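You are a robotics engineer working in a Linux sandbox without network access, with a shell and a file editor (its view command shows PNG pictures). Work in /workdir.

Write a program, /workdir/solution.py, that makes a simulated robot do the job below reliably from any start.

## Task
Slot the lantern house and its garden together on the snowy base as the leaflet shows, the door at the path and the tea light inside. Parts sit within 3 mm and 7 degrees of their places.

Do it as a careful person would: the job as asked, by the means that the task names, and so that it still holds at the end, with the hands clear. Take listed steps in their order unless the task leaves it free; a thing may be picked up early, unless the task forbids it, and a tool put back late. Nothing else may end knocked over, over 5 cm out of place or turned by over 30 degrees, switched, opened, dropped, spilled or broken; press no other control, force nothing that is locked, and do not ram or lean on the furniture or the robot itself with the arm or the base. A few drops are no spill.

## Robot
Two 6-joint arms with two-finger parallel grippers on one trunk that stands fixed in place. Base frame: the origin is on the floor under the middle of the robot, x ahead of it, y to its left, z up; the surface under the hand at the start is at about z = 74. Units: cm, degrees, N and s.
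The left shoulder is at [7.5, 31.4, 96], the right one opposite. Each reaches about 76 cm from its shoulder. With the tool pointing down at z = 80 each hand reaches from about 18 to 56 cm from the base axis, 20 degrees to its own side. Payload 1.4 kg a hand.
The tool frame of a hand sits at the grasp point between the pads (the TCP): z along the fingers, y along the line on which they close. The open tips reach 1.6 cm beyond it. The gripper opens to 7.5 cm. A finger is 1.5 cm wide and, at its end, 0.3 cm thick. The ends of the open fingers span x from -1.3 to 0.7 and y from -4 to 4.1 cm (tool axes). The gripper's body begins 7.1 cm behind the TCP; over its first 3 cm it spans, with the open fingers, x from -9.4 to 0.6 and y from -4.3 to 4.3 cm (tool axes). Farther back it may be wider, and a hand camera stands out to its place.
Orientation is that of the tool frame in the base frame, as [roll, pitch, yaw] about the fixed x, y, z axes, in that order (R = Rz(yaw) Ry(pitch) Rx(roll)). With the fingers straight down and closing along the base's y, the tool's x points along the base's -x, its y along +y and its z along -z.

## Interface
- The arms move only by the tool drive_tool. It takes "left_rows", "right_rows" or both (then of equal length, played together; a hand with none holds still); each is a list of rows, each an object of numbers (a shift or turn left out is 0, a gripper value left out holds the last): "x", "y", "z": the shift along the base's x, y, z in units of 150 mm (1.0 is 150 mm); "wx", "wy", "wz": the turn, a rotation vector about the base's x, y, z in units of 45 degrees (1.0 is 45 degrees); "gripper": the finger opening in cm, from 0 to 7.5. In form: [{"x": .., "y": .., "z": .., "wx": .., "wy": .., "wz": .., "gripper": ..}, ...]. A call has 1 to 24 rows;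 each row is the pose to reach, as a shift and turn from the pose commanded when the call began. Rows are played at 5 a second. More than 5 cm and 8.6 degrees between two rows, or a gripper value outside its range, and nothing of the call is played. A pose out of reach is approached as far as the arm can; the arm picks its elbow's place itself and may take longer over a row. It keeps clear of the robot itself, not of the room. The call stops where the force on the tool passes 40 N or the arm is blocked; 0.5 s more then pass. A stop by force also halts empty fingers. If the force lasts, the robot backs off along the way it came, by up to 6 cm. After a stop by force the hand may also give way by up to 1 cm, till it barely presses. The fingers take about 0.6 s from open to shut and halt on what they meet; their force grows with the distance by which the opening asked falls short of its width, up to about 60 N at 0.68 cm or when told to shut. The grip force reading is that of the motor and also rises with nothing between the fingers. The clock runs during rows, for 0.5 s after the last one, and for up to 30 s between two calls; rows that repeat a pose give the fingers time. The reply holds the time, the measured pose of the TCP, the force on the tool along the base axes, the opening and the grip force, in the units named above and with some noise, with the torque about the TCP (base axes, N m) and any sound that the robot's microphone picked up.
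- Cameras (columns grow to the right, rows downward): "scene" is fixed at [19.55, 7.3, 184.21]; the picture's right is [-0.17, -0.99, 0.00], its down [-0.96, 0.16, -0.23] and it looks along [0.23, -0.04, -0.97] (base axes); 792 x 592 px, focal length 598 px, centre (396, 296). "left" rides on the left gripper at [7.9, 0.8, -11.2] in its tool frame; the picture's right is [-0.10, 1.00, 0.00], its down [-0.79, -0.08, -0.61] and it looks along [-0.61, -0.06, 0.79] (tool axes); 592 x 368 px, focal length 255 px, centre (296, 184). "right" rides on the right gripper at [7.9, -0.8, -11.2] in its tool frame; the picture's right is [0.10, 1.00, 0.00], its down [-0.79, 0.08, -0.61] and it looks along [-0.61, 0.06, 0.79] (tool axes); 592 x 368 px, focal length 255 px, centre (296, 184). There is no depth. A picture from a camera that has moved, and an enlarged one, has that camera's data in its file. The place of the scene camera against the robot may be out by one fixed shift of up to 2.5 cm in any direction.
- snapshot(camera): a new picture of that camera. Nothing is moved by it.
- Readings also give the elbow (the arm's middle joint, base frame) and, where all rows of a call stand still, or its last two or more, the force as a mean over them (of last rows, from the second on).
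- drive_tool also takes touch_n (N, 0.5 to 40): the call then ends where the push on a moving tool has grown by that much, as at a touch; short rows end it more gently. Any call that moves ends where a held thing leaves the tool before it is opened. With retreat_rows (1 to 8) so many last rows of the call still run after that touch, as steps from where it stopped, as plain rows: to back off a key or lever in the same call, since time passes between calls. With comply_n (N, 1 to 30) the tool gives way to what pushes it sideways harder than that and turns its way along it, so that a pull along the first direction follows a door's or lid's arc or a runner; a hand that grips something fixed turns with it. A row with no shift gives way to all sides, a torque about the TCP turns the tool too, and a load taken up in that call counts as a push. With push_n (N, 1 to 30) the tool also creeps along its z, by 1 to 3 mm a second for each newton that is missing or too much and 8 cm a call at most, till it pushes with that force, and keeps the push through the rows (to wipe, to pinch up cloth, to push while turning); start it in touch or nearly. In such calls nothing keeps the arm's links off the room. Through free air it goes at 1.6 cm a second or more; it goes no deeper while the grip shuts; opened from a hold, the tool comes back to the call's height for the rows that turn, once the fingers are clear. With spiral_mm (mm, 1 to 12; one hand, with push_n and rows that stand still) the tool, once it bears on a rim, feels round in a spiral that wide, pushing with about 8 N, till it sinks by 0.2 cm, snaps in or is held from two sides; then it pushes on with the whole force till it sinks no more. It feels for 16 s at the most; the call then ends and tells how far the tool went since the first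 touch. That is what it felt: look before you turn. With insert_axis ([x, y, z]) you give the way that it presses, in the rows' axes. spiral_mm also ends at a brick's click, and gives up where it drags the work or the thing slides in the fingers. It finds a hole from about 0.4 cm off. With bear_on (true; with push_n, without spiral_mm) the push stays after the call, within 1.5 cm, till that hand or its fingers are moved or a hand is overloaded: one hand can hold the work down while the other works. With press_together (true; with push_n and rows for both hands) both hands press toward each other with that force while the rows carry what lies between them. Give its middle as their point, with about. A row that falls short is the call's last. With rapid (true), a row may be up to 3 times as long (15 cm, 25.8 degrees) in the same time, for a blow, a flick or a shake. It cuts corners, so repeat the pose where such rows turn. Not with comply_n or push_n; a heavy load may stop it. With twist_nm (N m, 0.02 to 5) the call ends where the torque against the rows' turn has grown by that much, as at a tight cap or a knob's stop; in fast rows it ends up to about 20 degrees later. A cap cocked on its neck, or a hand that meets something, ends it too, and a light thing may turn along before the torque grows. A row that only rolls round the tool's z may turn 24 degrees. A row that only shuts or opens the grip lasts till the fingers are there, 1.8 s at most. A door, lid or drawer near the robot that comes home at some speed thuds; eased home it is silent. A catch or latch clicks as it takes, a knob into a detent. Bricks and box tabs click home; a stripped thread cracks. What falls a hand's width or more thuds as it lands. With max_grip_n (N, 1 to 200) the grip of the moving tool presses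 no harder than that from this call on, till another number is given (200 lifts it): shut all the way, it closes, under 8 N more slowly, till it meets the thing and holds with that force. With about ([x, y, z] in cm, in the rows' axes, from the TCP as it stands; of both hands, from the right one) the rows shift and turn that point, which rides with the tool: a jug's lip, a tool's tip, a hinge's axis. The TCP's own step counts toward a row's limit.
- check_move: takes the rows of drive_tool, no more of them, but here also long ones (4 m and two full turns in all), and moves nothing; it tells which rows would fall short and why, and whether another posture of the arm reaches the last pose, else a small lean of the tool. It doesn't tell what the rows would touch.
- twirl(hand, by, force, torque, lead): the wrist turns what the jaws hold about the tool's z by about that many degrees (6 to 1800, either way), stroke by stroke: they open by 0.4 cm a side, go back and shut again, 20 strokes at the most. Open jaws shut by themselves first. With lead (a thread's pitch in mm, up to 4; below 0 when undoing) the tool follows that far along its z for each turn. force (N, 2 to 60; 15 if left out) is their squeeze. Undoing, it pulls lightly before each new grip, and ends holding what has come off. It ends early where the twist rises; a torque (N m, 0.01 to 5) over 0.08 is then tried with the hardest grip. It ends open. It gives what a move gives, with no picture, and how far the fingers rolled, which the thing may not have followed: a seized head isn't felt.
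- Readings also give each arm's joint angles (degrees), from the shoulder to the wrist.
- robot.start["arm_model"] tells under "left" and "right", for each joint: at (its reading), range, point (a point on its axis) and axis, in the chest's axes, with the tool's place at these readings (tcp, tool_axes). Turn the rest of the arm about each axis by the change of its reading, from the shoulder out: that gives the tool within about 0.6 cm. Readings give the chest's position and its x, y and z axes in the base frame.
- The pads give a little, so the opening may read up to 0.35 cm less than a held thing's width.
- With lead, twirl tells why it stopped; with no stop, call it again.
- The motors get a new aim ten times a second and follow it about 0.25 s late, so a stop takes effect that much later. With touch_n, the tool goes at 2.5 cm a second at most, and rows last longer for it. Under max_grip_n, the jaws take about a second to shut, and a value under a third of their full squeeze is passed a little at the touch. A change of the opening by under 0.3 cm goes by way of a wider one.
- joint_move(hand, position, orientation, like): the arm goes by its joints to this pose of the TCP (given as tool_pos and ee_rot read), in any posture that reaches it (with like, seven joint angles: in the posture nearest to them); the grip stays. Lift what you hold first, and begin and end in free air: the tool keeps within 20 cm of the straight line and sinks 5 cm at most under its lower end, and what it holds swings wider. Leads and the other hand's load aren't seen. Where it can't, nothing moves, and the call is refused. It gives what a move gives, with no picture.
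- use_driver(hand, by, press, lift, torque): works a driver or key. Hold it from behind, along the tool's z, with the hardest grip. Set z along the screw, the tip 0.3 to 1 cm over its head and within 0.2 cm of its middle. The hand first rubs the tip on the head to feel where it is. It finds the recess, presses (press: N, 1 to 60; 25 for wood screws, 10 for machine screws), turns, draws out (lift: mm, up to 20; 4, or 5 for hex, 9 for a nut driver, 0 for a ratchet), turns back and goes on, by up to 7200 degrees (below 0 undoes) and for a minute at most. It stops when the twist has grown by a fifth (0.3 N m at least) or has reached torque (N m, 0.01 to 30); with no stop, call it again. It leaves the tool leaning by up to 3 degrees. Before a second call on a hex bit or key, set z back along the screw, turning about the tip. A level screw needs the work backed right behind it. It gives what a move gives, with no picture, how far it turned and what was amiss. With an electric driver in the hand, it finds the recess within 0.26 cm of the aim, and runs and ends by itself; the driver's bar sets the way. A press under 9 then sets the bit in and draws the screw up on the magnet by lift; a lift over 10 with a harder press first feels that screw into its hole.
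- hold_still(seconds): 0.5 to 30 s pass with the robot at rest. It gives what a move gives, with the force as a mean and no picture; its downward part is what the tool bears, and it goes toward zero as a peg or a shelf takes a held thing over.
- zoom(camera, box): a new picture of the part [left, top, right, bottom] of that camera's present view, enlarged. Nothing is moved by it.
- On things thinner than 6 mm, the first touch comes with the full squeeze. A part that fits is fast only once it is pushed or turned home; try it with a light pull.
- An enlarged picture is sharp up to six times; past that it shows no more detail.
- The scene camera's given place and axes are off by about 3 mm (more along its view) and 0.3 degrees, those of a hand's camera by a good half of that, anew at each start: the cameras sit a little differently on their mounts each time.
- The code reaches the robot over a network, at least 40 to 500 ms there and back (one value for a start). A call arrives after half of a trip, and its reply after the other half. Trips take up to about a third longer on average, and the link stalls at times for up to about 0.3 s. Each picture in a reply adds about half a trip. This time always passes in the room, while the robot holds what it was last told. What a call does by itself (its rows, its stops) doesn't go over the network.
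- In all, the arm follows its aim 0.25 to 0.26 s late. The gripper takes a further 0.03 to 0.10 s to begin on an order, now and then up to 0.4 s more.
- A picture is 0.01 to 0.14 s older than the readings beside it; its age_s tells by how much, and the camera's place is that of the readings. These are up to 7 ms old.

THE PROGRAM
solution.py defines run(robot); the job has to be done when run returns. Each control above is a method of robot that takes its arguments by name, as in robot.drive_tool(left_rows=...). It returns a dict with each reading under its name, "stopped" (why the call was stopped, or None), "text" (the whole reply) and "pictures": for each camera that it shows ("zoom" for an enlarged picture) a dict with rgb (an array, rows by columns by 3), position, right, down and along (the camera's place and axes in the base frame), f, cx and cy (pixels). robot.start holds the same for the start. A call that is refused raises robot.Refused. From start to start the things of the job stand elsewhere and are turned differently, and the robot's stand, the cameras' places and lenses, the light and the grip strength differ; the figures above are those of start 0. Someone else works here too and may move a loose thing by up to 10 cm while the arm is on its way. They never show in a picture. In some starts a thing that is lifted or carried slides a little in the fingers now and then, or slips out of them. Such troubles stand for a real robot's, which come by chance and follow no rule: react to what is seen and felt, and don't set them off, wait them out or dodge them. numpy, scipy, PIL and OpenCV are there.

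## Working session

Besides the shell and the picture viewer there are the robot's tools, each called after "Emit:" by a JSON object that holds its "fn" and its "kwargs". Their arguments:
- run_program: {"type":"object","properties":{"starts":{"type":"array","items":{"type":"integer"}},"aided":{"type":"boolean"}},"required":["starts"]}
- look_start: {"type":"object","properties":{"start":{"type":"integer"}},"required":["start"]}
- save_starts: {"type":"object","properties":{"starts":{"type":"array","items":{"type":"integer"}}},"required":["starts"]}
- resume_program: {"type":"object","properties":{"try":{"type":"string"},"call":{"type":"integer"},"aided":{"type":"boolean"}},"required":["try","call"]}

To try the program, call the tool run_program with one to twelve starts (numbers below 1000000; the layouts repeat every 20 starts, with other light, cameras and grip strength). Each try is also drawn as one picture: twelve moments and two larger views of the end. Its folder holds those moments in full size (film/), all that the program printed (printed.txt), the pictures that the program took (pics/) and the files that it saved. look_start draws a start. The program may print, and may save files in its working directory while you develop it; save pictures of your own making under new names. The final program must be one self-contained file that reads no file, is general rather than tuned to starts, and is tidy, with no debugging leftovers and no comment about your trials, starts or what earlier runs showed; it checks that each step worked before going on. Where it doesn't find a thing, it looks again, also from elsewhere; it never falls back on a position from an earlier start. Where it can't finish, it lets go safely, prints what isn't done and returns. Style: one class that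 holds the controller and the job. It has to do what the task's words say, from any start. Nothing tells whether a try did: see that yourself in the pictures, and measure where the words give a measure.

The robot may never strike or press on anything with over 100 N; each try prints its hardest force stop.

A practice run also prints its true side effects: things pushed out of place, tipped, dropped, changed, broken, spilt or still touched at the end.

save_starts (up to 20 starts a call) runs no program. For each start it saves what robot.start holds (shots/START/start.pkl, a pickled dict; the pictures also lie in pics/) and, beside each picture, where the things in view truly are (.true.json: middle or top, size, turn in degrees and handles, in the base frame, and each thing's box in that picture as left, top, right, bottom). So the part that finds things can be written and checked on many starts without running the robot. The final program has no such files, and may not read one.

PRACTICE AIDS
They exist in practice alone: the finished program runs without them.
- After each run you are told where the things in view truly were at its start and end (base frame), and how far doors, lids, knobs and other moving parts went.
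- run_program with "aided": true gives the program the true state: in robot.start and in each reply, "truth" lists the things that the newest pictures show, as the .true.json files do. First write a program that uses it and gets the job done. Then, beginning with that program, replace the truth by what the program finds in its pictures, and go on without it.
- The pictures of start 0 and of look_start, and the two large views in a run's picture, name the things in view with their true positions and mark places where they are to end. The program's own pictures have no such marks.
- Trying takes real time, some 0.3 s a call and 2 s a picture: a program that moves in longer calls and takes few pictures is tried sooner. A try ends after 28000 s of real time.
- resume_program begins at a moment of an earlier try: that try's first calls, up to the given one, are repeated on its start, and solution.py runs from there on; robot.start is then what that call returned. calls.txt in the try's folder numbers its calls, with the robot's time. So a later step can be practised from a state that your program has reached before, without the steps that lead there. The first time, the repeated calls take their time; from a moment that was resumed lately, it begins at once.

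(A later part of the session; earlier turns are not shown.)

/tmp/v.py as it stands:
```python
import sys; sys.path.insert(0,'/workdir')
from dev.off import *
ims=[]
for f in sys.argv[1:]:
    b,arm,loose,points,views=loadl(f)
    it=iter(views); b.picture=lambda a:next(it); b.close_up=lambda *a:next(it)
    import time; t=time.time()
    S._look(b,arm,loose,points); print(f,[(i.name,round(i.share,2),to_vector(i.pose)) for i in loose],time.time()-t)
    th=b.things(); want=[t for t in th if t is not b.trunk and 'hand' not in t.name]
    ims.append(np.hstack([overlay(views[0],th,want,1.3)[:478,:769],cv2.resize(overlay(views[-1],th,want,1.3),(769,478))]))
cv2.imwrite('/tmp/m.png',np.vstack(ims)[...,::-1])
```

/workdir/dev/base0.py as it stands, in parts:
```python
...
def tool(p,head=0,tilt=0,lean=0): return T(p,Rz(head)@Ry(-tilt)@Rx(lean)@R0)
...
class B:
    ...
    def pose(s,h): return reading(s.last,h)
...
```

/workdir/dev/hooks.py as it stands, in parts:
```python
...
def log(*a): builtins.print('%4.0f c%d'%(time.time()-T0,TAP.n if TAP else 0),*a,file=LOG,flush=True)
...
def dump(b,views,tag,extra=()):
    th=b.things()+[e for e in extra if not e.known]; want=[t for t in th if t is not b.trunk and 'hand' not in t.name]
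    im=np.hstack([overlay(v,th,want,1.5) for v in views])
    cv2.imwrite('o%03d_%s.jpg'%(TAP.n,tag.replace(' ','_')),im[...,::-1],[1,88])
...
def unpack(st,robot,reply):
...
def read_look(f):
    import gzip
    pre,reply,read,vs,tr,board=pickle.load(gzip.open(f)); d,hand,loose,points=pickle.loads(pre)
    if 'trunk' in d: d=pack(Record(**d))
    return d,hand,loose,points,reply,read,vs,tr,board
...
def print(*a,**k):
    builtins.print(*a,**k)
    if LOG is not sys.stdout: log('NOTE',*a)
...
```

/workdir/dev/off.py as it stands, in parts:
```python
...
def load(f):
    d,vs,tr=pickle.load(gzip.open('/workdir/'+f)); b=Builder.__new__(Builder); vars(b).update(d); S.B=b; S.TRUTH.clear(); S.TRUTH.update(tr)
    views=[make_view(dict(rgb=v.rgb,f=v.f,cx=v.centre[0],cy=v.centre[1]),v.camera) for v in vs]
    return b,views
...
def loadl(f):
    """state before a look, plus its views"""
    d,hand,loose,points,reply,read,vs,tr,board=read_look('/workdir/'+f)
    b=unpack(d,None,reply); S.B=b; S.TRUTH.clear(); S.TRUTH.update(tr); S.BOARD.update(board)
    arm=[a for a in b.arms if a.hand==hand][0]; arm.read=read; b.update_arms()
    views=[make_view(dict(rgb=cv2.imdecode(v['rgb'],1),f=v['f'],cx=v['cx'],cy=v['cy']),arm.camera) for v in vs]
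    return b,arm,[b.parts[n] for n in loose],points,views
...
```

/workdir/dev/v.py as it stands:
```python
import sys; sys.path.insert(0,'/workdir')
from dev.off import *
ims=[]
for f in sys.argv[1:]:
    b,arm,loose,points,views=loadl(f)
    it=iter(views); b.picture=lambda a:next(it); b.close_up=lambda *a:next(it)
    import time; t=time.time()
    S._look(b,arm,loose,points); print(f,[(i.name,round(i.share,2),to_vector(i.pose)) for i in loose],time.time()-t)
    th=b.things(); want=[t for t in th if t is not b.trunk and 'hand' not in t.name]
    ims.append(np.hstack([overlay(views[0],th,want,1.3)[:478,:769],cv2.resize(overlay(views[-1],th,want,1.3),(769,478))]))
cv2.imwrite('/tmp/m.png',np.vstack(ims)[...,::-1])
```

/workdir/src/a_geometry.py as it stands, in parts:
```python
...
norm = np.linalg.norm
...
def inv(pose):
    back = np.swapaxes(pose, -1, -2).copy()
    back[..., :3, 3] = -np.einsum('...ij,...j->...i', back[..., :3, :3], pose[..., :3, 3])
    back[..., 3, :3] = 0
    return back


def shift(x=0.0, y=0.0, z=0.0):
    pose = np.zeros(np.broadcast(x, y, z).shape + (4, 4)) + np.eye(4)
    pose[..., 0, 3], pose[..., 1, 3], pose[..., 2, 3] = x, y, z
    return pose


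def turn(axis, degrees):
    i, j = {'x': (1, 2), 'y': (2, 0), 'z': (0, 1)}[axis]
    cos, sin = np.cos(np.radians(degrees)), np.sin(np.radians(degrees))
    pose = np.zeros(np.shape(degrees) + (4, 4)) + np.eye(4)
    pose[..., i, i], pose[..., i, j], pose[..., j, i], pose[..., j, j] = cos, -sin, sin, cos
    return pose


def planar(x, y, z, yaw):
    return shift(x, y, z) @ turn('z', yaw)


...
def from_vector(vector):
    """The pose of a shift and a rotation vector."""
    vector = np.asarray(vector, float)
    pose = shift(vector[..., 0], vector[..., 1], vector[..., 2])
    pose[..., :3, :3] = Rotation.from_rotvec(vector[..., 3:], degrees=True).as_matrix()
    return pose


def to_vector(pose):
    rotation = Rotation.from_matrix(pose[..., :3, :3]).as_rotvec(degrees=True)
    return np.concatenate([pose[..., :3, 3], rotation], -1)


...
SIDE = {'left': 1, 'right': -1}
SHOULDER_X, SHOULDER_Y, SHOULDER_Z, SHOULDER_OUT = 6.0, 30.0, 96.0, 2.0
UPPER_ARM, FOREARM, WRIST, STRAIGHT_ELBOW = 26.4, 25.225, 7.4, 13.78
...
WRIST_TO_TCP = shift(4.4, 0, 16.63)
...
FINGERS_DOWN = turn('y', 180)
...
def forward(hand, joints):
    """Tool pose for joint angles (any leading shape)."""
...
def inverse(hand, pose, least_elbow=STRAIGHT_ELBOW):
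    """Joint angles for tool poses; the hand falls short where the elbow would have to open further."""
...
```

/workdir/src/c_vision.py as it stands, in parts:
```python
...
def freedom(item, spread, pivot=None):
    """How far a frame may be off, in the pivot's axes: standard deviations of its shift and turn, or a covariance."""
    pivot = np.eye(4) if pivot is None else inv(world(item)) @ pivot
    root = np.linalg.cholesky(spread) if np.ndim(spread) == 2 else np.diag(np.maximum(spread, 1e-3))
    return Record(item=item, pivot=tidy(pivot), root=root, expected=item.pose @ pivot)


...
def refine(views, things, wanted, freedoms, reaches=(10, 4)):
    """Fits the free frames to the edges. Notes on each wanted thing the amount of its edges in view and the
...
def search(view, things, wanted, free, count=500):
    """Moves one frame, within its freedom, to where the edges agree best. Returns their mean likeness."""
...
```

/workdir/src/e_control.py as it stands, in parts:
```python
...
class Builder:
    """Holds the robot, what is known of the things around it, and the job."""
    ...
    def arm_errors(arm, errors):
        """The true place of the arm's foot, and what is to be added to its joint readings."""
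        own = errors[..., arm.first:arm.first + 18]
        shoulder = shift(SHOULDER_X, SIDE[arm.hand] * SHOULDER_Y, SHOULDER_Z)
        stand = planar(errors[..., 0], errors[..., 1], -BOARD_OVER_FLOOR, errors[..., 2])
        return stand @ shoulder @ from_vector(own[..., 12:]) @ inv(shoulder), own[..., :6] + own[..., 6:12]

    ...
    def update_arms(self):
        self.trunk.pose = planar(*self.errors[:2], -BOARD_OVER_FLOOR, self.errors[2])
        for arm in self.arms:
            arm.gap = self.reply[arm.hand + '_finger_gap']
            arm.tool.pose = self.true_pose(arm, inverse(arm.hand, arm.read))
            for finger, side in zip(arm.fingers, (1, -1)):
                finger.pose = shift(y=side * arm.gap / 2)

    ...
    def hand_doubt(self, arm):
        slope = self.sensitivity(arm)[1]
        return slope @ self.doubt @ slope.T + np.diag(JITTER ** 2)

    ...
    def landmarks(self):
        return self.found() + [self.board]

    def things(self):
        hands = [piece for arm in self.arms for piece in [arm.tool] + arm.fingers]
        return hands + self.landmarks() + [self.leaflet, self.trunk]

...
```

```bash
cd /workdir; cat > dev/f.sh <<'E'
#!/bin/bash
awk "/$2/,/$3/" /workdir/runs/$1/log.txt | cut -c6-${4:-170} | sed 's/  */ /g' | grep -v 'changed by as much'
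E
bash dev/f.sh 023_start69 "c433 STEP" "c489 NOTE" | head -70
```

```text
c433 STEP chimney roof left 3.1 [ 0. 0. 2.3 0. -30. 0. ] w 2.6
c440 look left True [ 0.05 -0.08 0.68 0.12 -0.06 0.01] board 0.67/525
c440 chimney 0.64/153 [1.93 0. 0.15 1.27 0.32 0.58] err [ 2.05 -0.02 -0.03] yaw -0.6/0.5 tilt 1.9/0
c444 look left True [-0.25 -0.06 -0.49 0.48 -0.27 0.04] board 0.63/554
c444 chimney 0.58/217 [-0.4 -0.06 0.27 -0.23 1.42 0.27] err [ 1.71 -0.08 0.25] yaw -0.3/0.5 tilt 3.3/0
c444 hover [ 2.33 0.2 -0.65 0.35 0.99 0.64]
c447 look left True [ 0.28 0.09 0.34 -0.35 0.45 -0.06] board 0.62/470
c447 chimney 0.52/180 [ 0.35 0.09 -0.28 0.26 -0.29 0.73] err [ 2.04 -0. -0.05] yaw 0.4/0.5 tilt 3.1/0
c447 hover [ 1.86 0.07 -0.99 0.06 0.11 0.35]
c450 look left True [ 0.09 -0.09 0.05 -0.06 0.1 0.02] board 0.62/485
c450 chimney 0.54/180 [ 0.04 0. -0.08 0.03 0.52 0.09] err [ 2.09 -0. -0.13] yaw 0.5/0.5 tilt 3.6/0
c450 hover [ 2.1 0.05 -0.74 0.11 -0.23 0.16]
c453 look left True [ 0.34 -0.04 -0.18 0.17 0.56 0.04] board 0.65/604
c453 chimney 0.62/184 [-1. 0.03 -0.18 -0.08 0.85 -0.3 ] err [ 1.11 0.02 -0.25] yaw 0.2/0.5 tilt 4.4/0
c453 hover [ 2.16 0.02 -0.18 -0.05 0.37 -0.02]
c457 feel left 1.02 F [2.5, -0.6, -2.2]
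c458 NOTE the fingers missed the chimney; looking round
c458 SURVEY 2
c462 look left True [-0.08 0.16 0.2 -0.28 -0.01 -0.22] board 0.86/393
c462 base 0.89/66 [ 0.03 0.05 0. -0. 0. -0.02] err [-0.03 -0.02 0.05] yaw 135.0/135.5 tilt 0.0/0
c462 chimney 0.72/18 [-0.35 0.02 -0.15 -0.07 -0.41 -0.02] err [ 0.74 0.05 -0.37] yaw 0.2/0.5 tilt 4.0/0
c463 twin chimney lead 16 0.86/92 err [ 0.32 0.03 -0.23] yaw 0.5/0.5 tilt 0.5/0
c467 look right True [-0.11 -0.03 -0.04 -0.1 -0.39 0.04] board 0.84/287
c467 base 0.84/55 [-0.03 0.06 0. -0. -0. 0.07] err [-0.05 -0.08 0.05] yaw 135.0/135.5 tilt 0.0/0
c467 STEP chimney roof left 3.2 [ 0. 0. 2.3 0. -30. 0. ] w 2.6
c473 look left True [ 0.07 -0.15 0.4 -0.06 -0.18 -0.06] board 0.62/459
c473 chimney 0.70/141 [ 1.42 -0.06 0.04 -0.08 2.58 -0.63] err [ 1.83 -0.01 -0.19] yaw -0.1/0.5 tilt 2.3/0
c477 look left True [ 0.06 -0.23 0.31 -0.08 0.15 0.15] board 0.61/488
c477 chimney 0.56/176 [0.07 0.01 0.04 0.05 0.52 0.75] err [ 1.92 -0. -0.16] yaw 0.6/0.5 tilt 2.8/0
c477 hover [ 1.69 -0. -1.01 0. 0.04 0.53]
c480 look left True [ 0.25 0.07 0. -0.12 0.44 -0.2 ] board 0.58/526
c480 chimney 0.62/170 [-0.45 0.09 -0.37 0.04 1.06 0.44] err [ 1.5 0.08 -0.51] yaw 1.1/0.5 tilt 3.9/0
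c480 hover [ 1.77 0.11 -0.55 0.31 -0.25 0.26]
c482 look left False [-0.47 -0.05 -0.28 0.05 -0.82 -0.05] board 0.34/434
c482 chimney 0.05/36 [ 0. 0. -0. 0. 0. 0.] err [ 1.5 0.08 -0.51] yaw 1.1/0.5 tilt 3.9/0
c482 NOTE the left camera did not find its bearings; looking round
c482 SURVEY 2
c486 look left True [ 0.14 -0.01 0.27 -0.14 0.28 -0.05] board 0.88/274
c486 base 0.85/81 [-0.02 -0.03 0. -0. 0. 0.02] err [-0.02 -0.08 0.05] yaw 135.1/135.5 tilt 0.0/0
c489 look right True [-0.19 -0. -0.05 -0.24 -0.67 0.08] board 0.83/287
c489 base 0.79/35 [ 0.07 0.03 0. -0. -0. 0.06] err [-0.09 -0.05 0.05] yaw 135.1/135.5 tilt 0.0/0
c489 route chimney 1000.0 13s
c489 NOTE no hand can bring the chimney to its place; looking round
```

```bash
cd /workdir; export OMP_NUM_THREADS=1; python dev/v.py runs/023_start69/l440.pk runs/023_start69/l450.pk 2>&1 | tail -3; bash dev/f.sh 023_start69 "c27 STEP" "c79 STEP" | grep -v "^c[0-9]* base" | tail -22
```

```text
runs/023_start69/l440.pk [('chimney', np.float64(0.65), array([13.99, 21.04, -0.01,  0.23,  1.86, -0.64]))] 2.125408887863159
runs/023_start69/l450.pk [('chimney', np.float64(0.54), array([13.98, 21.06, -0.13,  0.32,  3.57,  0.52]))] 1.805030345916748
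c57 chimney 0.71/152 [ 0.49 -0.13 0.07 -0.09 -0.11 -0.01] err [ 0.09 -0.08 -0.24] yaw -0.1/0.5 tilt 0.6/4
c59 look right True [-0.18 -0.44 0.25 1.26 0.41 -0.18] board 0.87/553
c59 chimney 0.84/52 [-0.02 0.01 0.1 -0.02 -1.69 -0.03] err [ 0. -0.07 -0.14] yaw -0.1/0.5 tilt 2.3/4
c59 hover [-0.87 -0.05 -0.63 0.11 -2.28 0.05]
c62 look left True [-0.16 -0.08 -0.11 -0.19 -0.23 -0.1 ] board 0.95/494
c62 chimney 0.73/187 [ 0. -0.07 0.11 0.27 1.45 0.13] err [ 0.04 -0.02 -0.18] yaw -0.0/0.5 tilt 2.1/1
c62 hover [ 0.18 -0.06 0.12 -0.25 2.04 0.15]
c65 look left True [-0.08 -0.17 0.07 0.06 -0.05 0.08] board 0.93/459
c65 chimney 0.73/173 [ 0.11 -0.17 -0.03 0.04 0.11 -0.1 ] err [ 0.11 -0.09 -0.17] yaw 0.2/0.5 tilt 0.1/3
c65 hover [-0.09 -0.14 0.08 -0.01 0.04 -0.18]
c68 look left True [-0.1 -0.08 0.01 -0.03 -0. -0.03] board 0.95/446
c68 chimney 0.72/173 [ 0.1 -0.08 0.04 0.03 0.1 0.06] err [ 0.13 -0.01 -0.25] yaw 0.2/0.5 tilt 0.2/3
c68 hover [-0.09 -0.06 -0.07 -0.06 0.14 -0.21]
c71 look left True [-0.07 -0. -0.01 0.01 -0.02 -0. ] board 0.94/485
c71 chimney 0.69/176 [ 0.05 -0. 0.05 0.03 -0.08 0. ] err [ 0.1 -0.02 -0.17] yaw -0.1/0.5 tilt 0.4/4
c72 feel left 0.09 F [4.6, 0.2, 0.0]
c73 feel left 0.14 F [1.3, -0.6, 2.8]
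c77 look left True [-0.1 -0.06 -0.02 0.07 -0.2 -0.02] board 0.98/342
c77 chimney 0.69/176 [-0.01 0.06 -0.14 0.22 2.32 0.04] err [ 0.06 -0. -0.14] yaw 0.0/0.5 tilt 2.3/0
c79 look right True [-0.06 0. -0.01 -0.05 0.03 0.01] board 0.89/592
c79 chimney 0.78/63 [ 0.07 0.01 0.02 -1.25 -0.72 -1.19] err [ 0.11 0.05 -0.13] yaw -1.1/0.5 tilt 1.9/0
c79 STEP base left [ 8.6 1.42 2.2 -0. -0. 87.81] [ -8. -2. 2.2 -0. -0. 105. ]
```

View /tmp/m.png

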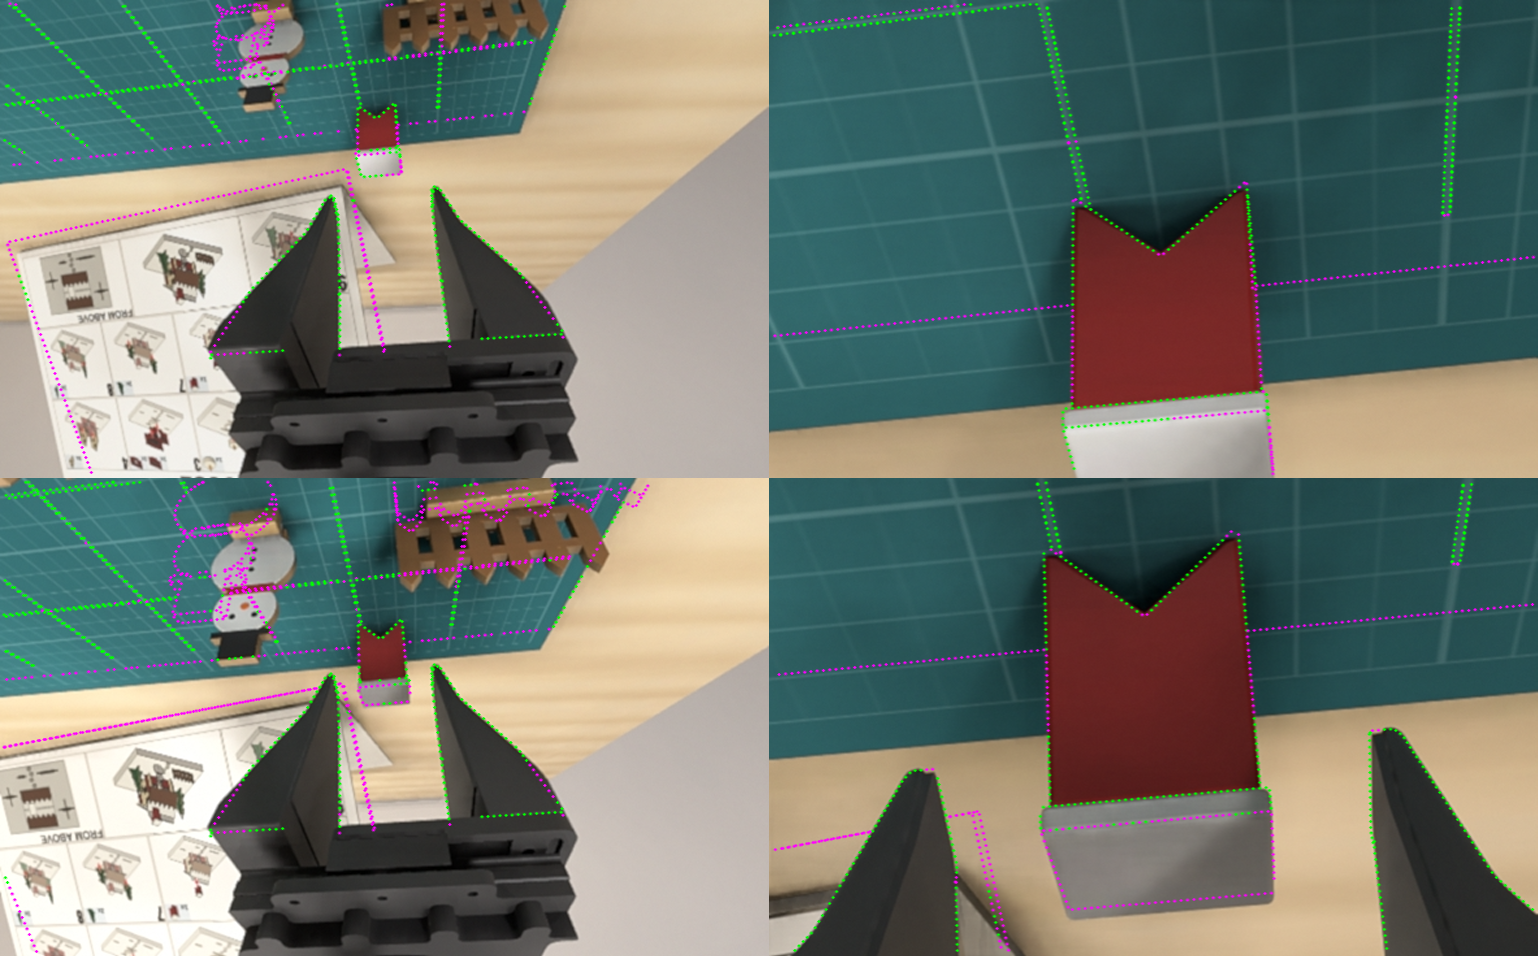

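```bash
cd /workdir; export OMP_NUM_THREADS=1; cat > /tmp/t4.py <<'E'
import sys,glob; sys.path.insert(0,'/workdir')
from dev.off import *
for f in sorted(glob.glob('/workdir/runs/023_start69/l*.pk')):
    n=int(f[-6:-3])
    if not(30<n<80 or 395<n<490): continue
    d,hand,loose,points,reply,read,vs,tr,board=read_look(f)
    if hand!='left': continue
    b=unpack(d,None,reply); a=b.arms[0]; a.read=read; b.update_arms()
    print(n,np.round(reply['left_joint angles']),np.round(inverse('left',read)),'err',b.errors[:3],b.errors[3:9]+b.errors[9:15],'sd',np.sqrt(np.diag(b.hand_doubt(a)))[:3],a.tool.pose[:3,3])
E
python /tmp/t4.py 2>&1 | tail -42 | sed 's/  */ /g'; bash dev/f.sh 023_start69 "c375 STEP" "c433 STEP" | grep "look left"
```

```text
33 [ 12. 19. 0. 113. 24. 85. -5.] [ 12. 19. 113. 24. 85. -5.] err [-54.48 -5.87 -2.33] [ 1.34 0.15 -0.81 -4.11 1.2 -4.15] sd [0.31 0.2 0.19] [-8.76 12.1 11.5 ]
37 [ 11. 26. 0. 117. 14. 83. -7.] [ 11. 25. 117. 14. 83. -7.] err [-54.48 -5.89 -2.27] [ 1.27 0.22 -0.69 -4.18 1.11 -4.24] sd [0.18 0.12 0.08] [-8.65 12.73 6.36]
40 [ 11. 28. 0. 114. 17. 83. -7.] [ 11. 27. 114. 17. 83. -7.] err [-54.45 -5.95 -2.29] [ 1.35 -0.04 -0.48 -4.12 1.34 -4.36] sd [0.1 0.07 0.05] [-8.49 12.54 6.08]
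43 [ 11. 31. 0. 115. 12. 83. -7.] [ 11. 31. 115. 12. 83. -7.] err [-54.45 -5.94 -2.29] [ 1.33 -0.06 -0.46 -4.15 1.34 -4.35] sd [0.14 0.09 0.06] [-8.45 12.65 3.61]
51 [-1. 69. 0. 28. 61. 90. 7.] [-1. 69. 29. 61. 90. 7.] err [-54.46 -5.94 -2.33] [ 1.27 -0.1 -0.34 -4.22 1.29 -4.31] sd [0.25 0.24 0.16] [10.3 21.04 10.1 ]
57 [-1. 68. 0. 43. 43. 90. 7.] [-1. 67. 44. 42. 90. 7.] err [-53.81 -6.7 -0.55] [ 2.71 1.11 -3.11 -3.07 1.03 -4.87] sd [0.17 0.14 0.1 ] [11.13 21.08 5.07]
62 [-1. 71. 0. 39. 47. 90. 7.] [-1. 70. 40. 46. 90. 7.] err [-54.19 -6.2 -1.31] [ 2.24 1.18 -3.29 -3.44 1.12 -4.47] sd [0.11 0.09 0.07] [10.97 21.04 4.09]
65 [-1. 67. 0. 46. 40. 90. 7.] [-1. 67. 47. 40. 90. 7.] err [-54.29 -6.18 -1.33] [ 2.34 1.11 -3.31 -3.42 1.31 -4.36] sd [0.09 0.08 0.06] [11.05 21.02 4.33]
68 [-1. 67. 0. 47. 40. 90. 7.] [-1. 66. 48. 40. 90. 7.] err [-54.44 -6.13 -1.46] [ 2.37 1.14 -3.4 -3.49 1.36 -4.26] sd [0.09 0.08 0.06] [11.06 21.04 4.46]
71 [-1. 66. 0. 48. 39. 90. 7.] [-1. 66. 49. 39. 90. 7.] err [-54.5 -6.11 -1.52] [ 2.39 1.13 -3.41 -3.46 1.4 -4.22] sd [0.09 0.08 0.06] [11.02 21.03 4.3 ]
77 [-1. 65. 0. 45. 44. 90. 7.] [-1. 65. 46. 43. 90. 7.] err [-54.54 -6.11 -1.56] [ 2.27 1.12 -3.32 -3.36 1.45 -4.24] sd [0.17 0.13 0.1 ] [11.01 21.14 6.37]
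410 [-12. 8. 0. 101. 56. 50. -56.] [-12. 8. 101. 56. 50. -57.] err [-55.64 -5.66 1.6 ] [ 4.76 1.16 -1.3 -3.93 1.32 -4.83] sd [0.14 0.14 0.1 ] [-11.05 21.85 23.23]
433 [-12. 8. 0. 101. 56. 50. -56.] [-12. 8. 101. 56. 50. -57.] err [-55.6 -5.62 1.6 ] [ 4.88 1.37 -1.29 -4.19 1.39 -4.62] sd [0.04 0.04 0.04] [-10.94 21.83 23.09]
440 [-2. 71. 0. 22. 66. 88. 5.] [-2. 70. 24. 65. 88. 5.] err [-55.59 -5.61 1.58] [ 4.78 1.13 -1.26 -4.01 1.33 -4.78] sd [0.17 0.15 0.12] [ 9.75 21.59 10.85]
444 [-1. 76. 0. 24. 60. 90. 6.] [-1. 75. 25. 59. 90. 6.] err [-55.57 -5.58 1.58] [ 4.79 1.35 -1.09 -4.51 1.36 -4.77] sd [0.15 0.13 0.1 ] [10.77 21.24 5.86]
447 [-1. 77. 0. 20. 60. 90. 7.] [-1. 76. 22. 59. 90. 7.] err [-55.58 -5.6 1.62] [ 4.75 1.19 -1.17 -4.08 0.99 -4.86] sd [0.09 0.08 0.07] [11.25 21.09 6.42]
450 [-1. 77. 0. 20. 60. 90. 7.] [-1. 77. 22. 59. 90. 7.] err [-55.58 -5.6 1.6 ] [ 4.74 1.27 -1.09 -4.15 1.2 -4.83] sd [0.09 0.08 0.07] [11.25 21.19 5.93]
453 [-1. 76. 0. 24. 58. 90. 7.] [-1. 75. 26. 57. 90. 7.] err [-55.59 -5.6 1.57] [ 4.78 1.29 -1.06 -4.12 1.23 -4.81] sd [0.09 0.08 0.06] [10.85 21.16 5.32]
462 [ 26. -2. 0. 100. 83. 91. -9.] [ 26. -2. 100. 83. 91. -9.] err [-55.63 -5.63 1.5 ] [ 4.67 1.16 -1.25 -4.02 1.33 -4.82] sd [0.13 0.1 0.09] [-27.24 13.39 26. ]
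473 [-0. 72. 0. 22. 63. 91. 7.] [-0. 70. 25. 61. 91. 7.] err [-55.61 -5.62 1.52] [ 4.69 1.16 -1.23 -4.05 1.33 -4.81] sd [0.17 0.15 0.12] [10.77 21.13 10.98]
477 [-1. 75. 0. 25. 58. 90. 7.] [-1. 74. 26. 58. 90. 7.] err [-55.61 -5.59 1.46] [ 4.72 1.39 -1.04 -4.42 1.45 -4.78] sd [0.15 0.13 0.1 ] [10.92 21.2 6.08]
480 [-1. 76. 0. 24. 58. 90. 7.] [-1. 75. 26. 57. 90. 7.] err [-55.58 -5.56 1.46] [ 4.87 1.38 -1.17 -4.93 1.51 -4.66] sd [0.09 0.08 0.07] [11.3 21.16 5.79]
482 [-1. 79. 0. 20. 63. 90. 7.] [-1. 77. 22. 61. 90. 7.] err [-55.59 -5.55 1.43] [ 4.81 1.48 -0.94 -4.52 1.55 -4.59] sd [0.08 0.07 0.06] [10.35 21.19 5.04]
486 [ 31. -5. 0. 104. 81. 90. 14.] [ 31. -5. 104. 81. 90. 14.] err [-55.59 -5.55 1.43] [ 4.62 1.17 -1.14 -4.15 1.39 -4.8 ] sd [0.14 0.1 0.09] [-29.79 10.52 25.58]
c410 look left True [ 0.03 0.1 0.14 0.08 0.11 -0.16] board 0.90/476
c433 look left True [-0.1 -0.03 0.07 0.01 0.14 -0.06] board 0.89/520
```

```bash
cd /workdir; export OMP_NUM_THREADS=1; cat > /tmp/t5.py <<'E'
import sys,glob; sys.path.insert(0,'/workdir')
from dev.off import *
for n in (51,57,440,450,473):
    b,arm,loose,points,views=loadl('runs/023_start69/l%03d.pk'%n); v=views[0]
    th,w=b.things(),b.landmarks(); p0=arm.tool.pose.copy(); doubt=b.hand_doubt(arm)
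    def agree():
        a,m=np.sum([(i.share*i.amount,i.amount) for i in w if i is not arm.load],0); return '%.2f/%d'%(a/m,m)
    for k in (1,4,16,64,256):
        arm.tool.pose=p0
        spread=np.linalg.inv(np.linalg.inv(doubt*k)+np.diag(np.repeat([1.5,2.5],3)**-2))
        m=search(v,th,w,freedom(arm.tool,spread),3000); refine([v],th,w,[freedom(arm.tool,spread)],(8,4))
        d=arm.tool.pose@inv(p0)
        print(n,k,'%.3f'%m,agree(),(arm.tool.pose-p0)[:3,3],to_vector(d)[3:])
E
python /tmp/t5.py 2>&1 | tail -42 | sed 's/  */ /g'
```

```text
51 1 0.300 0.84/580 [-1.21 -0.09 -0.46] [-0.24 0.71 -0.45]
51 4 0.381 0.85/577 [-1.27 -0.11 -0.45] [-0.14 0.3 -0.4 ]
51 16 0.400 0.85/569 [-1.29 -0.11 -0.46] [-0.12 0.13 -0.4 ]
51 64 0.421 0.85/567 [-1.29 -0.11 -0.45] [-0.12 0.2 -0.39]
51 256 0.411 0.85/568 [-1.29 -0.11 -0.44] [-0.1 0.23 -0.38]
57 1 0.286 0.77/631 [ 0.51 -0.14 0.26] [-0.16 -0.89 0.08]
57 4 0.280 0.77/632 [ 0.51 -0.14 0.26] [-0.14 -0.95 0.11]
57 16 0.309 0.78/627 [ 0.51 -0.14 0.26] [-0.14 -0.94 0.1 ]
57 64 0.307 0.77/631 [ 0.51 -0.14 0.26] [-0.15 -0.94 0.1 ]
57 256 0.293 0.77/617 [ 0.51 -0.14 0.26] [-0.16 -0.9 0.08]
440 1 0.134 0.60/540 [-0.47 -0.03 -0.49] [-0.02 1.33 0.01]
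440 4 0.224 0.80/666 [-1.53 0.02 -0.53] [-0.25 1.26 0.14]
440 16 0.265 0.87/682 [-1.7 0. -0.54] [-0.18 0.06 0.12]
440 64 0.273 0.84/661 [-1.74 -0. -0.55] [-0.21 -0.25 0.07]
440 256 0.317 0.85/674 [-1.75 0. -0.54] [-0.2 -0.24 0.07]
450 1 0.183 0.46/658 [-0.04 -0.08 -0.07] [ 0.09 0.12 -0.03]
450 4 0.191 0.46/651 [-0.06 -0.08 -0.07] [ 0.04 0.03 -0.02]
450 16 0.204 0.47/657 [-0.15 -0.09 -0.06] [ 0.18 -0.34 0.41]
450 64 0.210 0.80/878 [-2.1 -0.07 -0.11] [-0.11 -0.42 0.02]
450 256 0.306 0.80/877 [-2.1 -0.07 -0.11] [-0.1 -0.46 0.03]
473 1 0.167 0.60/379 [ 0.12 -0.06 -0.6 ] [-0.06 0.17 -0.08]
473 4 0.263 0.66/496 [-1.4 -0.05 -0.6 ] [-0.07 2.68 -0.2 ]
473 16 0.294 0.89/516 [-1.85 -0.06 -0.64] [-0.1 0.27 0.03]
473 64 0.295 0.90/527 [-1.88 -0.06 -0.67] [-0.14 -0.02 -0. ]
473 256 0.325 0.89/528 [-1.89 -0.06 -0.67] [-0.14 -0.12 -0.03]
```

```bash
cd /workdir; export OMP_NUM_THREADS=1; cat > dev/collect.py <<'E'
import sys,glob,re; sys.path.insert(0,'/workdir')
from dev.off import *
out=[]
for run in sorted(glob.glob('/workdir/runs/%s_start*'%sys.argv[1])):
    looks={}
    for l in open(run+'/log.txt'):
        m=re.match(r'\s*\d+ c(\d+)\s+look (\w+) True \[(.*?)\] board ([\d.]+)/(\d+)',l)
        if m: looks[int(m[1])]=(np.array(m[3].split(),float),float(m[4]),int(m[5]))
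    b=None
    for f in sorted(glob.glob(run+'/l*.pk'),key=lambda f:int(os.path.basename(f)[1:-3])):
        n=int(os.path.basename(f)[1:-3])
        if n not in looks: continue
        d,hand,loose,points,reply,read,vs,tr,board=read_look(f)
        i=hand=='right'; a=Record(hand=hand,first=3+18*i)
        foot,off=Builder.arm_errors(a,d['errors']); p=foot@forward(hand,inverse(hand,d['arms'][i]['read'])+off)
        out.append(dict(run=run[-2:],n=n,hand=hand,read=read,cmd=d['arms'][i]['command'],meas=p@from_vector(looks[n][0]),corr=looks[n][0],share=looks[n][1],amount=looks[n][2],joints=reply[hand+'_joint angles'],load=d['arms'][i]['load'],errors=d['errors'],board=board.get('pose')))
pickle.dump(out,open('/workdir/dev/poses_%s.pk'%sys.argv[1],'wb')); print(len(out))
E
time python dev/collect.py 023 2>&1 | tail -3
```

```text
2122
real	0m8.530s
user	0m6.170s
sys	0m1.409s
```

```bash
cd /workdir; export OMP_NUM_THREADS=1; cat > dev/fitarm.py <<'E'
import sys; sys.path.insert(0,'/workdir')
from dev.off import *
D=pickle.load(open('/workdir/dev/poses_023.pk','rb'))
def fwd(hand,j,L=(0,0,0,0)):
    side=SIDE[hand]; swing,shoulder,elbow,pitch,lean,roll=np.moveaxis(j,-1,0)
    return (shift(SHOULDER_X, side * SHOULDER_Y, SHOULDER_Z) @ turn('z', -side * swing) @ shift(SHOULDER_OUT+L[3])
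            @ turn('y', shoulder) @ shift(z=UPPER_ARM+L[0]) @ turn('y', elbow - STRAIGHT_ELBOW) @ shift(z=FOREARM+L[1])
            @ turn('y', pitch + STRAIGHT_ELBOW - 180) @ shift(z=-WRIST-L[2]) @ turn('x', side * (lean - 90))
            @ turn('z', side * roll) @ FINGERS_DOWN @ WRIST_TO_TCP)
def feats(j):
    s=np.sin(np.radians(j[:,1])); f=np.sin(np.radians(j[:,1]+j[:,2]-STRAIGHT_ELBOW)); o=np.sin(np.radians(180-j[:,1]-j[:,2]-j[:,3])); l=np.sin(np.radians(j[:,4]-90))
    return s,f,o,l
def model(hand,j,p,mode):
    s,f,o,l=feats(j); q=j+p[6:12]
    if 's' in mode:
        q=q.copy(); q[:,1]+=p[18]*s+p[19]*f+p[20]*o; q[:,2]+=p[21]*f+p[22]*o; q[:,3]+=p[23]*o; q[:,4]+=p[24]*l
    sh=shift(SHOULDER_X,SIDE[hand]*SHOULDER_Y,SHOULDER_Z)
    return planar(-45,-7,-74.9,0)@sh@from_vector(p[:6])@inv(sh)@fwd(hand,q,p[25:29] if 'l' in mode else (0,0,0,0))@from_vector(p[12:18])
sd=np.r_[20,20,1,0.5,1,10,[3]*6,[0.1]*3,[0.2]*3,[3]*7,[1]*4]
res={}
for run in sorted({d['run'] for d in D}):
  for hand in SIDE:
    S_=[d for d in D if d['run']==run and d['hand']==hand and d['share']>0.75 and d['amount']>150][2:]
    if len(S_)<40: continue
    j=inverse(hand,np.array([d['read'] for d in S_])); M=np.array([d['meas'] for d in S_])
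    w=1/np.sqrt((norm(j[:,None]-j,axis=-1)<8).sum(1))[:,None]
    line=''
    for mode in ('','s','l','sl'):
        def r(p): 
            P=model(hand,j,p,mode); return np.c_[(M-P)[:,:3,3]/0.1,to_vector(M@inv(P))[:,3:]/0.25]*w
        fit=least_squares(lambda p:np.r_[r(p).ravel(),p/sd],np.zeros(29),loss='soft_l1',f_scale=2)
        e=r(fit.x); rms=np.sqrt((e**2).sum(0)/(w**2).sum())*np.repeat([.1,.25],3)
        line+=' |%s %.2f %.2f max %.2f'%(mode,norm(rms[:3]),norm(rms[3:]),norm((e/w)[:,:3],axis=1).max()*0.1); res[run,hand,mode]=fit.x
    print(run,hand[0],len(S_),line,res[run,hand,'sl'][18:])
pickle.dump(res,open('/tmp/armfit.pk','wb'))
E
time python dev/fitarm.py 2>&1 | tail -30 | sed 's/  */ /g'
```

```text
61 l 86 | 0.12 0.23 max 0.45 |s 0.11 0.15 max 0.38 |l 0.09 0.22 max 0.25 |sl 0.08 0.15 max 0.20 [ 0.24 0.94 0.21 -0.89 -0.09 0.41 -0.45 -0.19 -0.13 -0.03 -0.02]
61 r 209 | 0.08 0.20 max 0.21 |s 0.07 0.15 max 0.22 |l 0.08 0.20 max 0.20 |sl 0.07 0.15 max 0.22 [ 0.38 0.48 0.18 0.08 -0.03 0.24 -0.53 -0.01 0.02 -0.17 0.06]
62 l 92 | 0.09 0.16 max 0.16 |s 0.07 0.12 max 0.16 |l 0.07 0.15 max 0.19 |sl 0.06 0.12 max 0.15 [ 0.32 0.74 0.11 -0.2 -0.02 0.33 -0.53 -0.09 -0.06 -0.14 0.03]
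62 r 73 | 0.09 0.19 max 0.23 |s 0.07 0.14 max 0.22 |l 0.07 0.19 max 0.21 |sl 0.07 0.13 max 0.21 [ 0.42 0.51 0.04 -0.03 -0.08 0.68 -0.69 -0.07 -0.03 -0.05 0.09]
63 l 62 | 0.15 0.28 max 0.41 |s 0.11 0.16 max 0.30 |l 0.10 0.29 max 0.24 |sl 0.09 0.16 max 0.20 [ 0.33 0.75 0.27 0.01 -0.32 1.32 -0.65 -0.18 0. -0.27 0.03]
64 l 49 | 0.11 0.25 max 0.33 |s 0.09 0.13 max 0.32 |l 0.08 0.24 max 0.29 |sl 0.08 0.13 max 0.30 [ 0.38 -0.11 -0.21 0.41 0.4 0.28 -0.38 -0.15 -0.08 0.02 0.03]
64 r 41 | 0.13 0.33 max 0.22 |s 0.10 0.15 max 0.20 |l 0.10 0.34 max 0.21 |sl 0.09 0.15 max 0.19 [ 0.45 0.45 0.62 -0.18 -0.91 1.78 -0.83 -0.02 -0.17 0.03 0.13]
65 l 98 | 0.10 0.22 max 0.23 |s 0.09 0.19 max 0.21 |l 0.09 0.22 max 0.22 |sl 0.09 0.19 max 0.21 [ 0.31 0.7 0.01 -0.52 -0.25 0.74 -0.32 -0.07 -0.14 0.01 0.17]
65 r 88 | 0.11 0.24 max 0.36 |s 0.09 0.14 max 0.29 |l 0.09 0.24 max 0.26 |sl 0.09 0.14 max 0.25 [ 0.4 0.44 -0.24 0.07 0.65 0.62 -0.7 -0.05 -0.08 0.18 -0.01]
66 l 157 | 0.15 0.24 max 0.55 |s 0.12 0.18 max 0.49 |l 0.10 0.23 max 0.36 |sl 0.09 0.18 max 0.29 [ 0.41 2.2 -0.51 -1.46 0.77 0.21 -0.29 -0.2 -0.07 0.2 -0.14]
66 r 74 | 0.11 0.22 max 0.24 |s 0.09 0.18 max 0.21 |l 0.10 0.22 max 0.21 |sl 0.09 0.18 max 0.21 [ 0.31 0.91 0.19 -0.22 0.1 0.52 -0.6 -0.03 -0.06 0.03 0.03]
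67 l 120 | 0.10 0.23 max 0.22 |s 0.08 0.20 max 0.17 |l 0.08 0.22 max 0.17 |sl 0.08 0.20 max 0.18 [ 0.29 0.04 0.06 0.29 0.09 0.6 -0.37 -0.02 -0.06 -0.02 0.01]
67 r 58 | 0.09 0.21 max 0.18 |s 0.07 0.13 max 0.15 |l 0.08 0.21 max 0.15 |sl 0.07 0.13 max 0.15 [ 0.3 0.93 0.43 -0.04 -0.37 0.86 -0.53 0.02 0.03 -0.09 -0.01]
68 l 121 | 0.12 0.24 max 0.31 |s 0.09 0.20 max 0.25 |l 0.09 0.23 max 0.17 |sl 0.08 0.19 max 0.16 [ 0.36 0.48 0.16 -0.46 -0.29 0.71 -0.41 -0.1 -0.13 -0.11 0.04]
69 l 58 | 0.23 0.27 max 1.05 |s 0.22 0.27 max 1.05 |l 0.18 0.25 max 0.83 |sl 0.17 0.24 max 0.77 [ 0.08 1.89 -0.16 -2.39 0.62 -0.4 -0.38 -0.19 -0.35 -0.08 -0.06]
69 r 47 | 0.11 0.32 max 0.26 |s 0.09 0.14 max 0.19 |l 0.08 0.32 max 0.18 |sl 0.08 0.14 max 0.18 [ 0.37 0.42 -0.01 -0.96 0.11 0.69 -0.97 -0.08 -0.29 -0.06 0.21]
70 l 112 | 0.10 0.22 max 0.20 |s 0.07 0.19 max 0.15 |l 0.08 0.22 max 0.17 |sl 0.07 0.18 max 0.15 [ 0.31 0.19 0.1 0.1 -0.35 1.19 -0.49 0.01 -0.07 -0.09 -0.03]
70 r 58 | 0.17 0.27 max 0.67 |s 0.14 0.17 max 0.58 |l 0.14 0.28 max 0.52 |sl 0.13 0.17 max 0.44 [ 0.48 -0.16 -0.55 0.91 0.99 0.35 -0.72 -0.12 -0.08 0.21 -0. ]
71 l 86 | 0.11 0.23 max 0.24 |s 0.07 0.20 max 0.17 |l 0.08 0.23 max 0.18 |sl 0.07 0.20 max 0.16 [ 0.32 0.23 -0.28 0.27 -0.01 1.31 -0.33 -0.02 0.04 0.12 -0.18]
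71 r 54 | 0.12 0.25 max 0.36 |s 0.11 0.20 max 0.30 |l 0.11 0.25 max 0.32 |sl 0.11 0.20 max 0.30 [ 0.25 -0.28 -0.17 0.65 -0.1 0.93 -0.65 0. 0.09 0.03 -0.21]
real	0m34.561s
user	0m34.438s
sys	0m0.099s
```

```bash
cd /workdir; export OMP_NUM_THREADS=1; cat > /tmp/t6.py <<'E'
import re
src=open('/workdir/dev/fitarm.py').read().split('res={}')[0]; exec(src)
res=pickle.load(open('/tmp/armfit.pk','rb'))
rows=[]
for (run,hand,mode),p in res.items():
    if mode!='s': continue
    S_=[d for d in D if d['run']==run and d['hand']==hand and d['share']>0.75 and d['amount']>150][2:]
    j=inverse(hand,np.array([d['read'] for d in S_])); M=np.array([d['meas'] for d in S_]); P=model(hand,j,p,mode)
    for d,q,m,pp in zip(S_,j,M,P):
        rows.append((q[2],(m-pp)[0,3],(m-pp)[2,3],np.array(d['joints'])[3]-q[2]))
        if run=='69' and hand=='left' and (q[2]<62 or norm((m-pp)[:3,3])>0.3): print(d['n'],np.round(q),(m-pp)[:3,3],to_vector(m@inv(pp))[3:],d['share'],d['amount'],d['load'])
rows=np.array(rows)
for lo in range(20,150,10):
    r=rows[(rows[:,0]>=lo)&(rows[:,0]<lo+10)]
    if len(r): print(lo,len(r),r[:,1:].mean(0),r[:,1:].std(0))
E
python /tmp/t6.py 2>&1 | tail -42 | sed 's/  */ /g'; python - <<'E'
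import pickle,numpy as np
np.set_printoptions(precision=2,suppress=True)
s=pickle.load(open('/workdir/shots/9/start.pkl','rb'))
m=s['arm_model']['left']
for k,v in m.items() if isinstance(m,dict) else enumerate(m): print(k,v)
E
```

```text
51 [-1. 69. 29. 61. 90. 7.] [-1.04 -0.09 -0.14] [-0. 0.35 -0.47] 0.92 317 chimney
57 [-1. 67. 44. 42. 90. 7.] [-0.19 0.04 -0. ] [-0.04 -0.37 -0.16] 0.87 410 chimney
62 [-1. 70. 40. 46. 90. 7.] [-0.31 -0. 0.02] [ 0.14 -0.5 -0.04] 0.95 494 chimney
65 [-1. 67. 47. 40. 90. 7.] [-0.08 -0.12 0.01] [ 0.11 -0.59 -0.13] 0.93 459 chimney
68 [-1. 66. 48. 40. 90. 7.] [-0.09 -0.14 0.02] [ 0.12 -0.58 -0.15] 0.95 446 chimney
71 [-1. 66. 49. 39. 90. 7.] [-0.06 -0.08 0.05] [ 0.12 -0.57 -0.08] 0.94 485 chimney
77 [-1. 65. 46. 43. 90. 7.] [-0.17 -0.07 -0.02] [ 0.08 -0.63 -0.15] 0.98 342 None
87 [19. 61. 45. 49. 91. 9.] [-0.09 0.06 0.01] [ 0.01 -0.02 -0.03] 0.88 340 None
139 [-11. 59. 50. 41. 72. -19.] [-0.1 -0.18 -0.03] [-0.19 -0.53 -0.25] 0.96 511 None
143 [-11. 61. 59. 29. 72. -18.] [ 0.03 -0.06 0.03] [-0.05 -0.35 0.05] 0.91 608 None
146 [-12. 61. 60. 26. 71. -18.] [ 0.05 -0.26 0.07] [-0.06 -0.38 -0.15] 0.9 578 None
149 [-12. 61. 61. 26. 71. -18.] [ 0.06 -0.25 0.06] [ 0. -0.4 -0.12] 0.91 572 None
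212 [ 27. 47. 57. 73. 86. -10.] [-0.01 0.17 -0.01] [-0.13 -0.1 0.1 ] 0.98 714 door wall
20 13 [-0.19 -0.03 0.47] [0.34 0.06 0.88]
30 24 [-0.12 -0.03 -0.02] [0.15 0.06 0.58]
40 101 [-0.03 -0. -0.01] [0.07 0.05 0.42]
50 124 [-0.02 -0. -0.01] [0.06 0.04 0.31]
60 157 [-0.02 0.01 -0. ] [0.05 0.05 0.22]
70 243 [-0.03 0.01 0.02] [0.06 0.03 0.18]
80 171 [ 0.01 0.01 -0.01] [0.05 0.03 0.2 ]
90 188 [0.01 0. 0. ] [0.05 0.04 0.18]
100 231 [ 0.01 0. -0.03] [0.04 0.04 0.15]
110 221 [ 0.01 -0. -0.03] [0.05 0.04 0.16]
120 207 [ 0.02 -0.01 -0.01] [0.05 0.04 0.13]
130 51 [-0. -0.01 0.09] [0.05 0.04 0.14]
140 9 [ 0.02 -0.01 -0.09] [0.03 0.03 0.13]
at [-41.47, 3.41, 0.0, 94.98, 81.37, 90.34, -40.99]
range [[-148.0, 173.0], [-88.0, 118.0], [0.0, 0.0], [2.0, 175.0], [-88.0, 88.0], [2.0, 178.0], [-118.0, 118.0]]
point [[6.0, 30.0, -4.09], [7.5, 31.32, 0.0], [7.5, 31.32, 0.0], [8.68, 32.36, 26.35], [27.5, 48.99, 28.71], [30.48, 51.63, 21.33], [27.51, 49.04, 17.78]]
axis [[0.0, 0.0, -1.0], [-0.6622, 0.7493, 0.0], [0.0, 0.0, 0.0], [-0.6622, 0.7493, 0.0], [-0.6622, 0.7493, 0.0], [0.7493, 0.6622, 0.0041], [0.0009, -0.0072, 1.0]]
slides [False, False, False, False, False, False, False]
tcp [23.1, 49.1, 4.69]
tool_axes [[-1.0, -0.0083, 0.0008], [-0.0083, 0.9999, 0.0072], [-0.0009, 0.0072, -1.0]]
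```

```bash
cd /workdir; bash dev/f.sh 023_start63 "c210 STEP" "c405 NOTE" 150 | grep -E "closed|feel|STEP|NOTE|\!|first gable" | awk '/closed|feel|STEP|NOTE|!/{if(p)print p; p=""; print; next}{p=$0}' | head -70
```

```text
c210 STEP first gable HANDOVER left 8.9 [ 2.55 0.38 2.75 -77.94 -12.17 45.45] w 6.3 [ 4.57 -1.86 18.64 45.05 30.54 -19.15] [ 0. 0. 
c222 first gable 0.86/365 [-0.01 0.01 0. -0.02 -0.03 -0.03] err [ 0.09 -0.01 0.03] yaw 179.9/0.1 tilt 95.8/96
c223 feel left 0.12 F [-1.0, 0.1, 1.5]
c224 ! left hand out of reach, approached as far as the arm can: row 3 (row 3: the arm would meet the robot's body; short by 0.4 cm and 0.0 de
c226 first gable 0.84/293 [-0.02 0.01 0.02 0.23 0.33 -0.03] err [0.08 0.02 0.02] yaw -179.8/0.1 tilt 96.0/96
c227 closed gap 0.00
c229 NOTE the fingers missed the first gable; looking round
c237 route first gable 1000.0 1s
c237 NOTE no hand can bring the first gable to its place; looking round
c243 first gable 0.90/51 [-0.07 0.01 0. -0.15 -0.01 -0.14] err [-0.03 -0.05 0.02] yaw -145.0/35.1 tilt 90.3/90
c243 STEP first gable HANDOVER left 15.8 [ -1.1 0.22 5.95 -89.26 67.44 39.28] w 6.8 [-2.32 3.23 18.54 47.56 15.02 5.47] [ 0. 0. 7. 
c257 first gable 0.97/225 [-0. 0. 0. -0.09 0.01 -0.06] err [-0.04 -0.07 -0.02] yaw -145.1/35.1 tilt 90.7/90
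c258 feel left 0.04 F [-0.6, 0.4, 1.3]
c261 first gable 0.99/219 [ 0.02 -0.08 0.01 -0.48 -0.09 -0.3 ] err [-0.06 -0.07 -0.07] yaw -145.2/35.1 tilt 90.2/90
c262 ! stopped in row 1 (left hand): the held thing left the tool
c262 closed gap 4.52
c264 NOTE the fingers missed the first gable; looking round
c272 first gable 0.86/59 [ 0.03 -0.01 -0.05 -0.25 0.22 -0.42] err [-0.04 -0. 0.08] yaw -157.9/22.1 tilt 89.7/90
c272 STEP first gable HANDOVER left 8.4 [ 2.55 0.38 2.75 -77.94 -12.17 45.45] w 6.3 [-0.17 1.12 13.69 38.81 32.55 -5.78] [ 0. 0. 7. 
c286 first gable 0.98/363 [-0. 0. 0. 0.01 0.02 -0.01] err [-0.01 -0.01 0.03] yaw -158.2/22.1 tilt 89.9/90
c287 feel left 0.06 F [0.8, 1.1, 0.4]
c290 first gable 1.00/291 [-0.02 0.02 0.03 0.12 0.22 -0.08] err [-0.02 0.02 0.04] yaw -158.0/22.1 tilt 90.1/90
c291 closed gap 0.01
c293 NOTE the fingers missed the first gable; looking round
c308 first gable 0.54/15 [-0.02 0.02 -0.03 0.07 -0.64 0.02] err [-1.41 -0.41 0.15] yaw -38.9/-82.9 tilt 84.5/90
c308 STEP first gable HANDOVER right 8.8 [ 0.8 0.22 5.25 -39.65 71.12 90.12] w 6.8 [ -2.19 -12.35 12.28 31.48 -37.59 -134.55] [ 0
c317 first gable 0.02/347 [ 0.25 0.17 -0.1 1.33 -1.14 -0.86] err [-7.22 0.37 0.22] yaw -39.0/-88.9 tilt 87.7/90
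c317 NOTE the first gable is not where it was; looking round
c328 route first gable 9.6 6s
c328 STEP first gable HANDOVER right 9.6 [ 2.55 0.22 2.75 -83.89 1.96 32.62] w 6.3 [ -3.34 -9.36 14.79 66.61 -23.26 -131.67] [ 0
c345 first gable 0.89/381 [-0. 0. 0. -0. -0. 0.] err [-0.01 0.03 0.05] yaw 90.7/-88.9 tilt 89.9/90
c346 feel left 0.13 F [2.1, 0.8, -0.3]
c349 first gable 0.88/328 [-0.01 0.02 0.02 0.29 0.19 -0.09] err [0.01 0.04 0.04] yaw 90.9/-88.9 tilt 90.2/90
c350 ! stopped in row 1 (right hand): the held thing left the tool
c350 closed gap 3.99
c352 NOTE the fingers missed the first gable; looking round
c376 first gable 0.92/72 [-0.07 0.02 -0.02 -0.23 0.21 -0.74] err [ 0.04 -0.08 0.07] yaw 84.4/-95.9 tilt 89.5/90
c382 STEP first gable HANDOVER left 9.6 [ -2.55 0.22 2.75 -2.4 102.48 109.92] w 6.3 [ -0.8 -4.35 16.51 24.79 -63.88 -44.83] [ 0. 0
c396 first gable 0.95/381 [-0. -0. 0. -0.02 0.02 -0.02] err [ 0.04 -0.04 0.04] yaw 84.1/-95.9 tilt 90.1/90
c397 feel left 0.07 F [1.3, -1.6, 1.1]
c400 first gable 0.91/328 [ 0.02 0.02 0.03 0.2 -0.16 0.23] err [ 0.07 -0.04 0.05] yaw 84.0/-95.9 tilt 90.3/90
c401 ! stopped in row 1 (left hand): the held thing left the tool
c401 closed gap 4.09
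c403 NOTE the fingers missed the first gable; looking round
c405 ! stops so far: 1, the hardest at 40 N | stopped in row 1 (left hand): the force on the tool passed its limit at 40 N (the readings are f
c405 NOTE the left arm was stopped on its way; looking roundgrep: warning: stray \ before !
```

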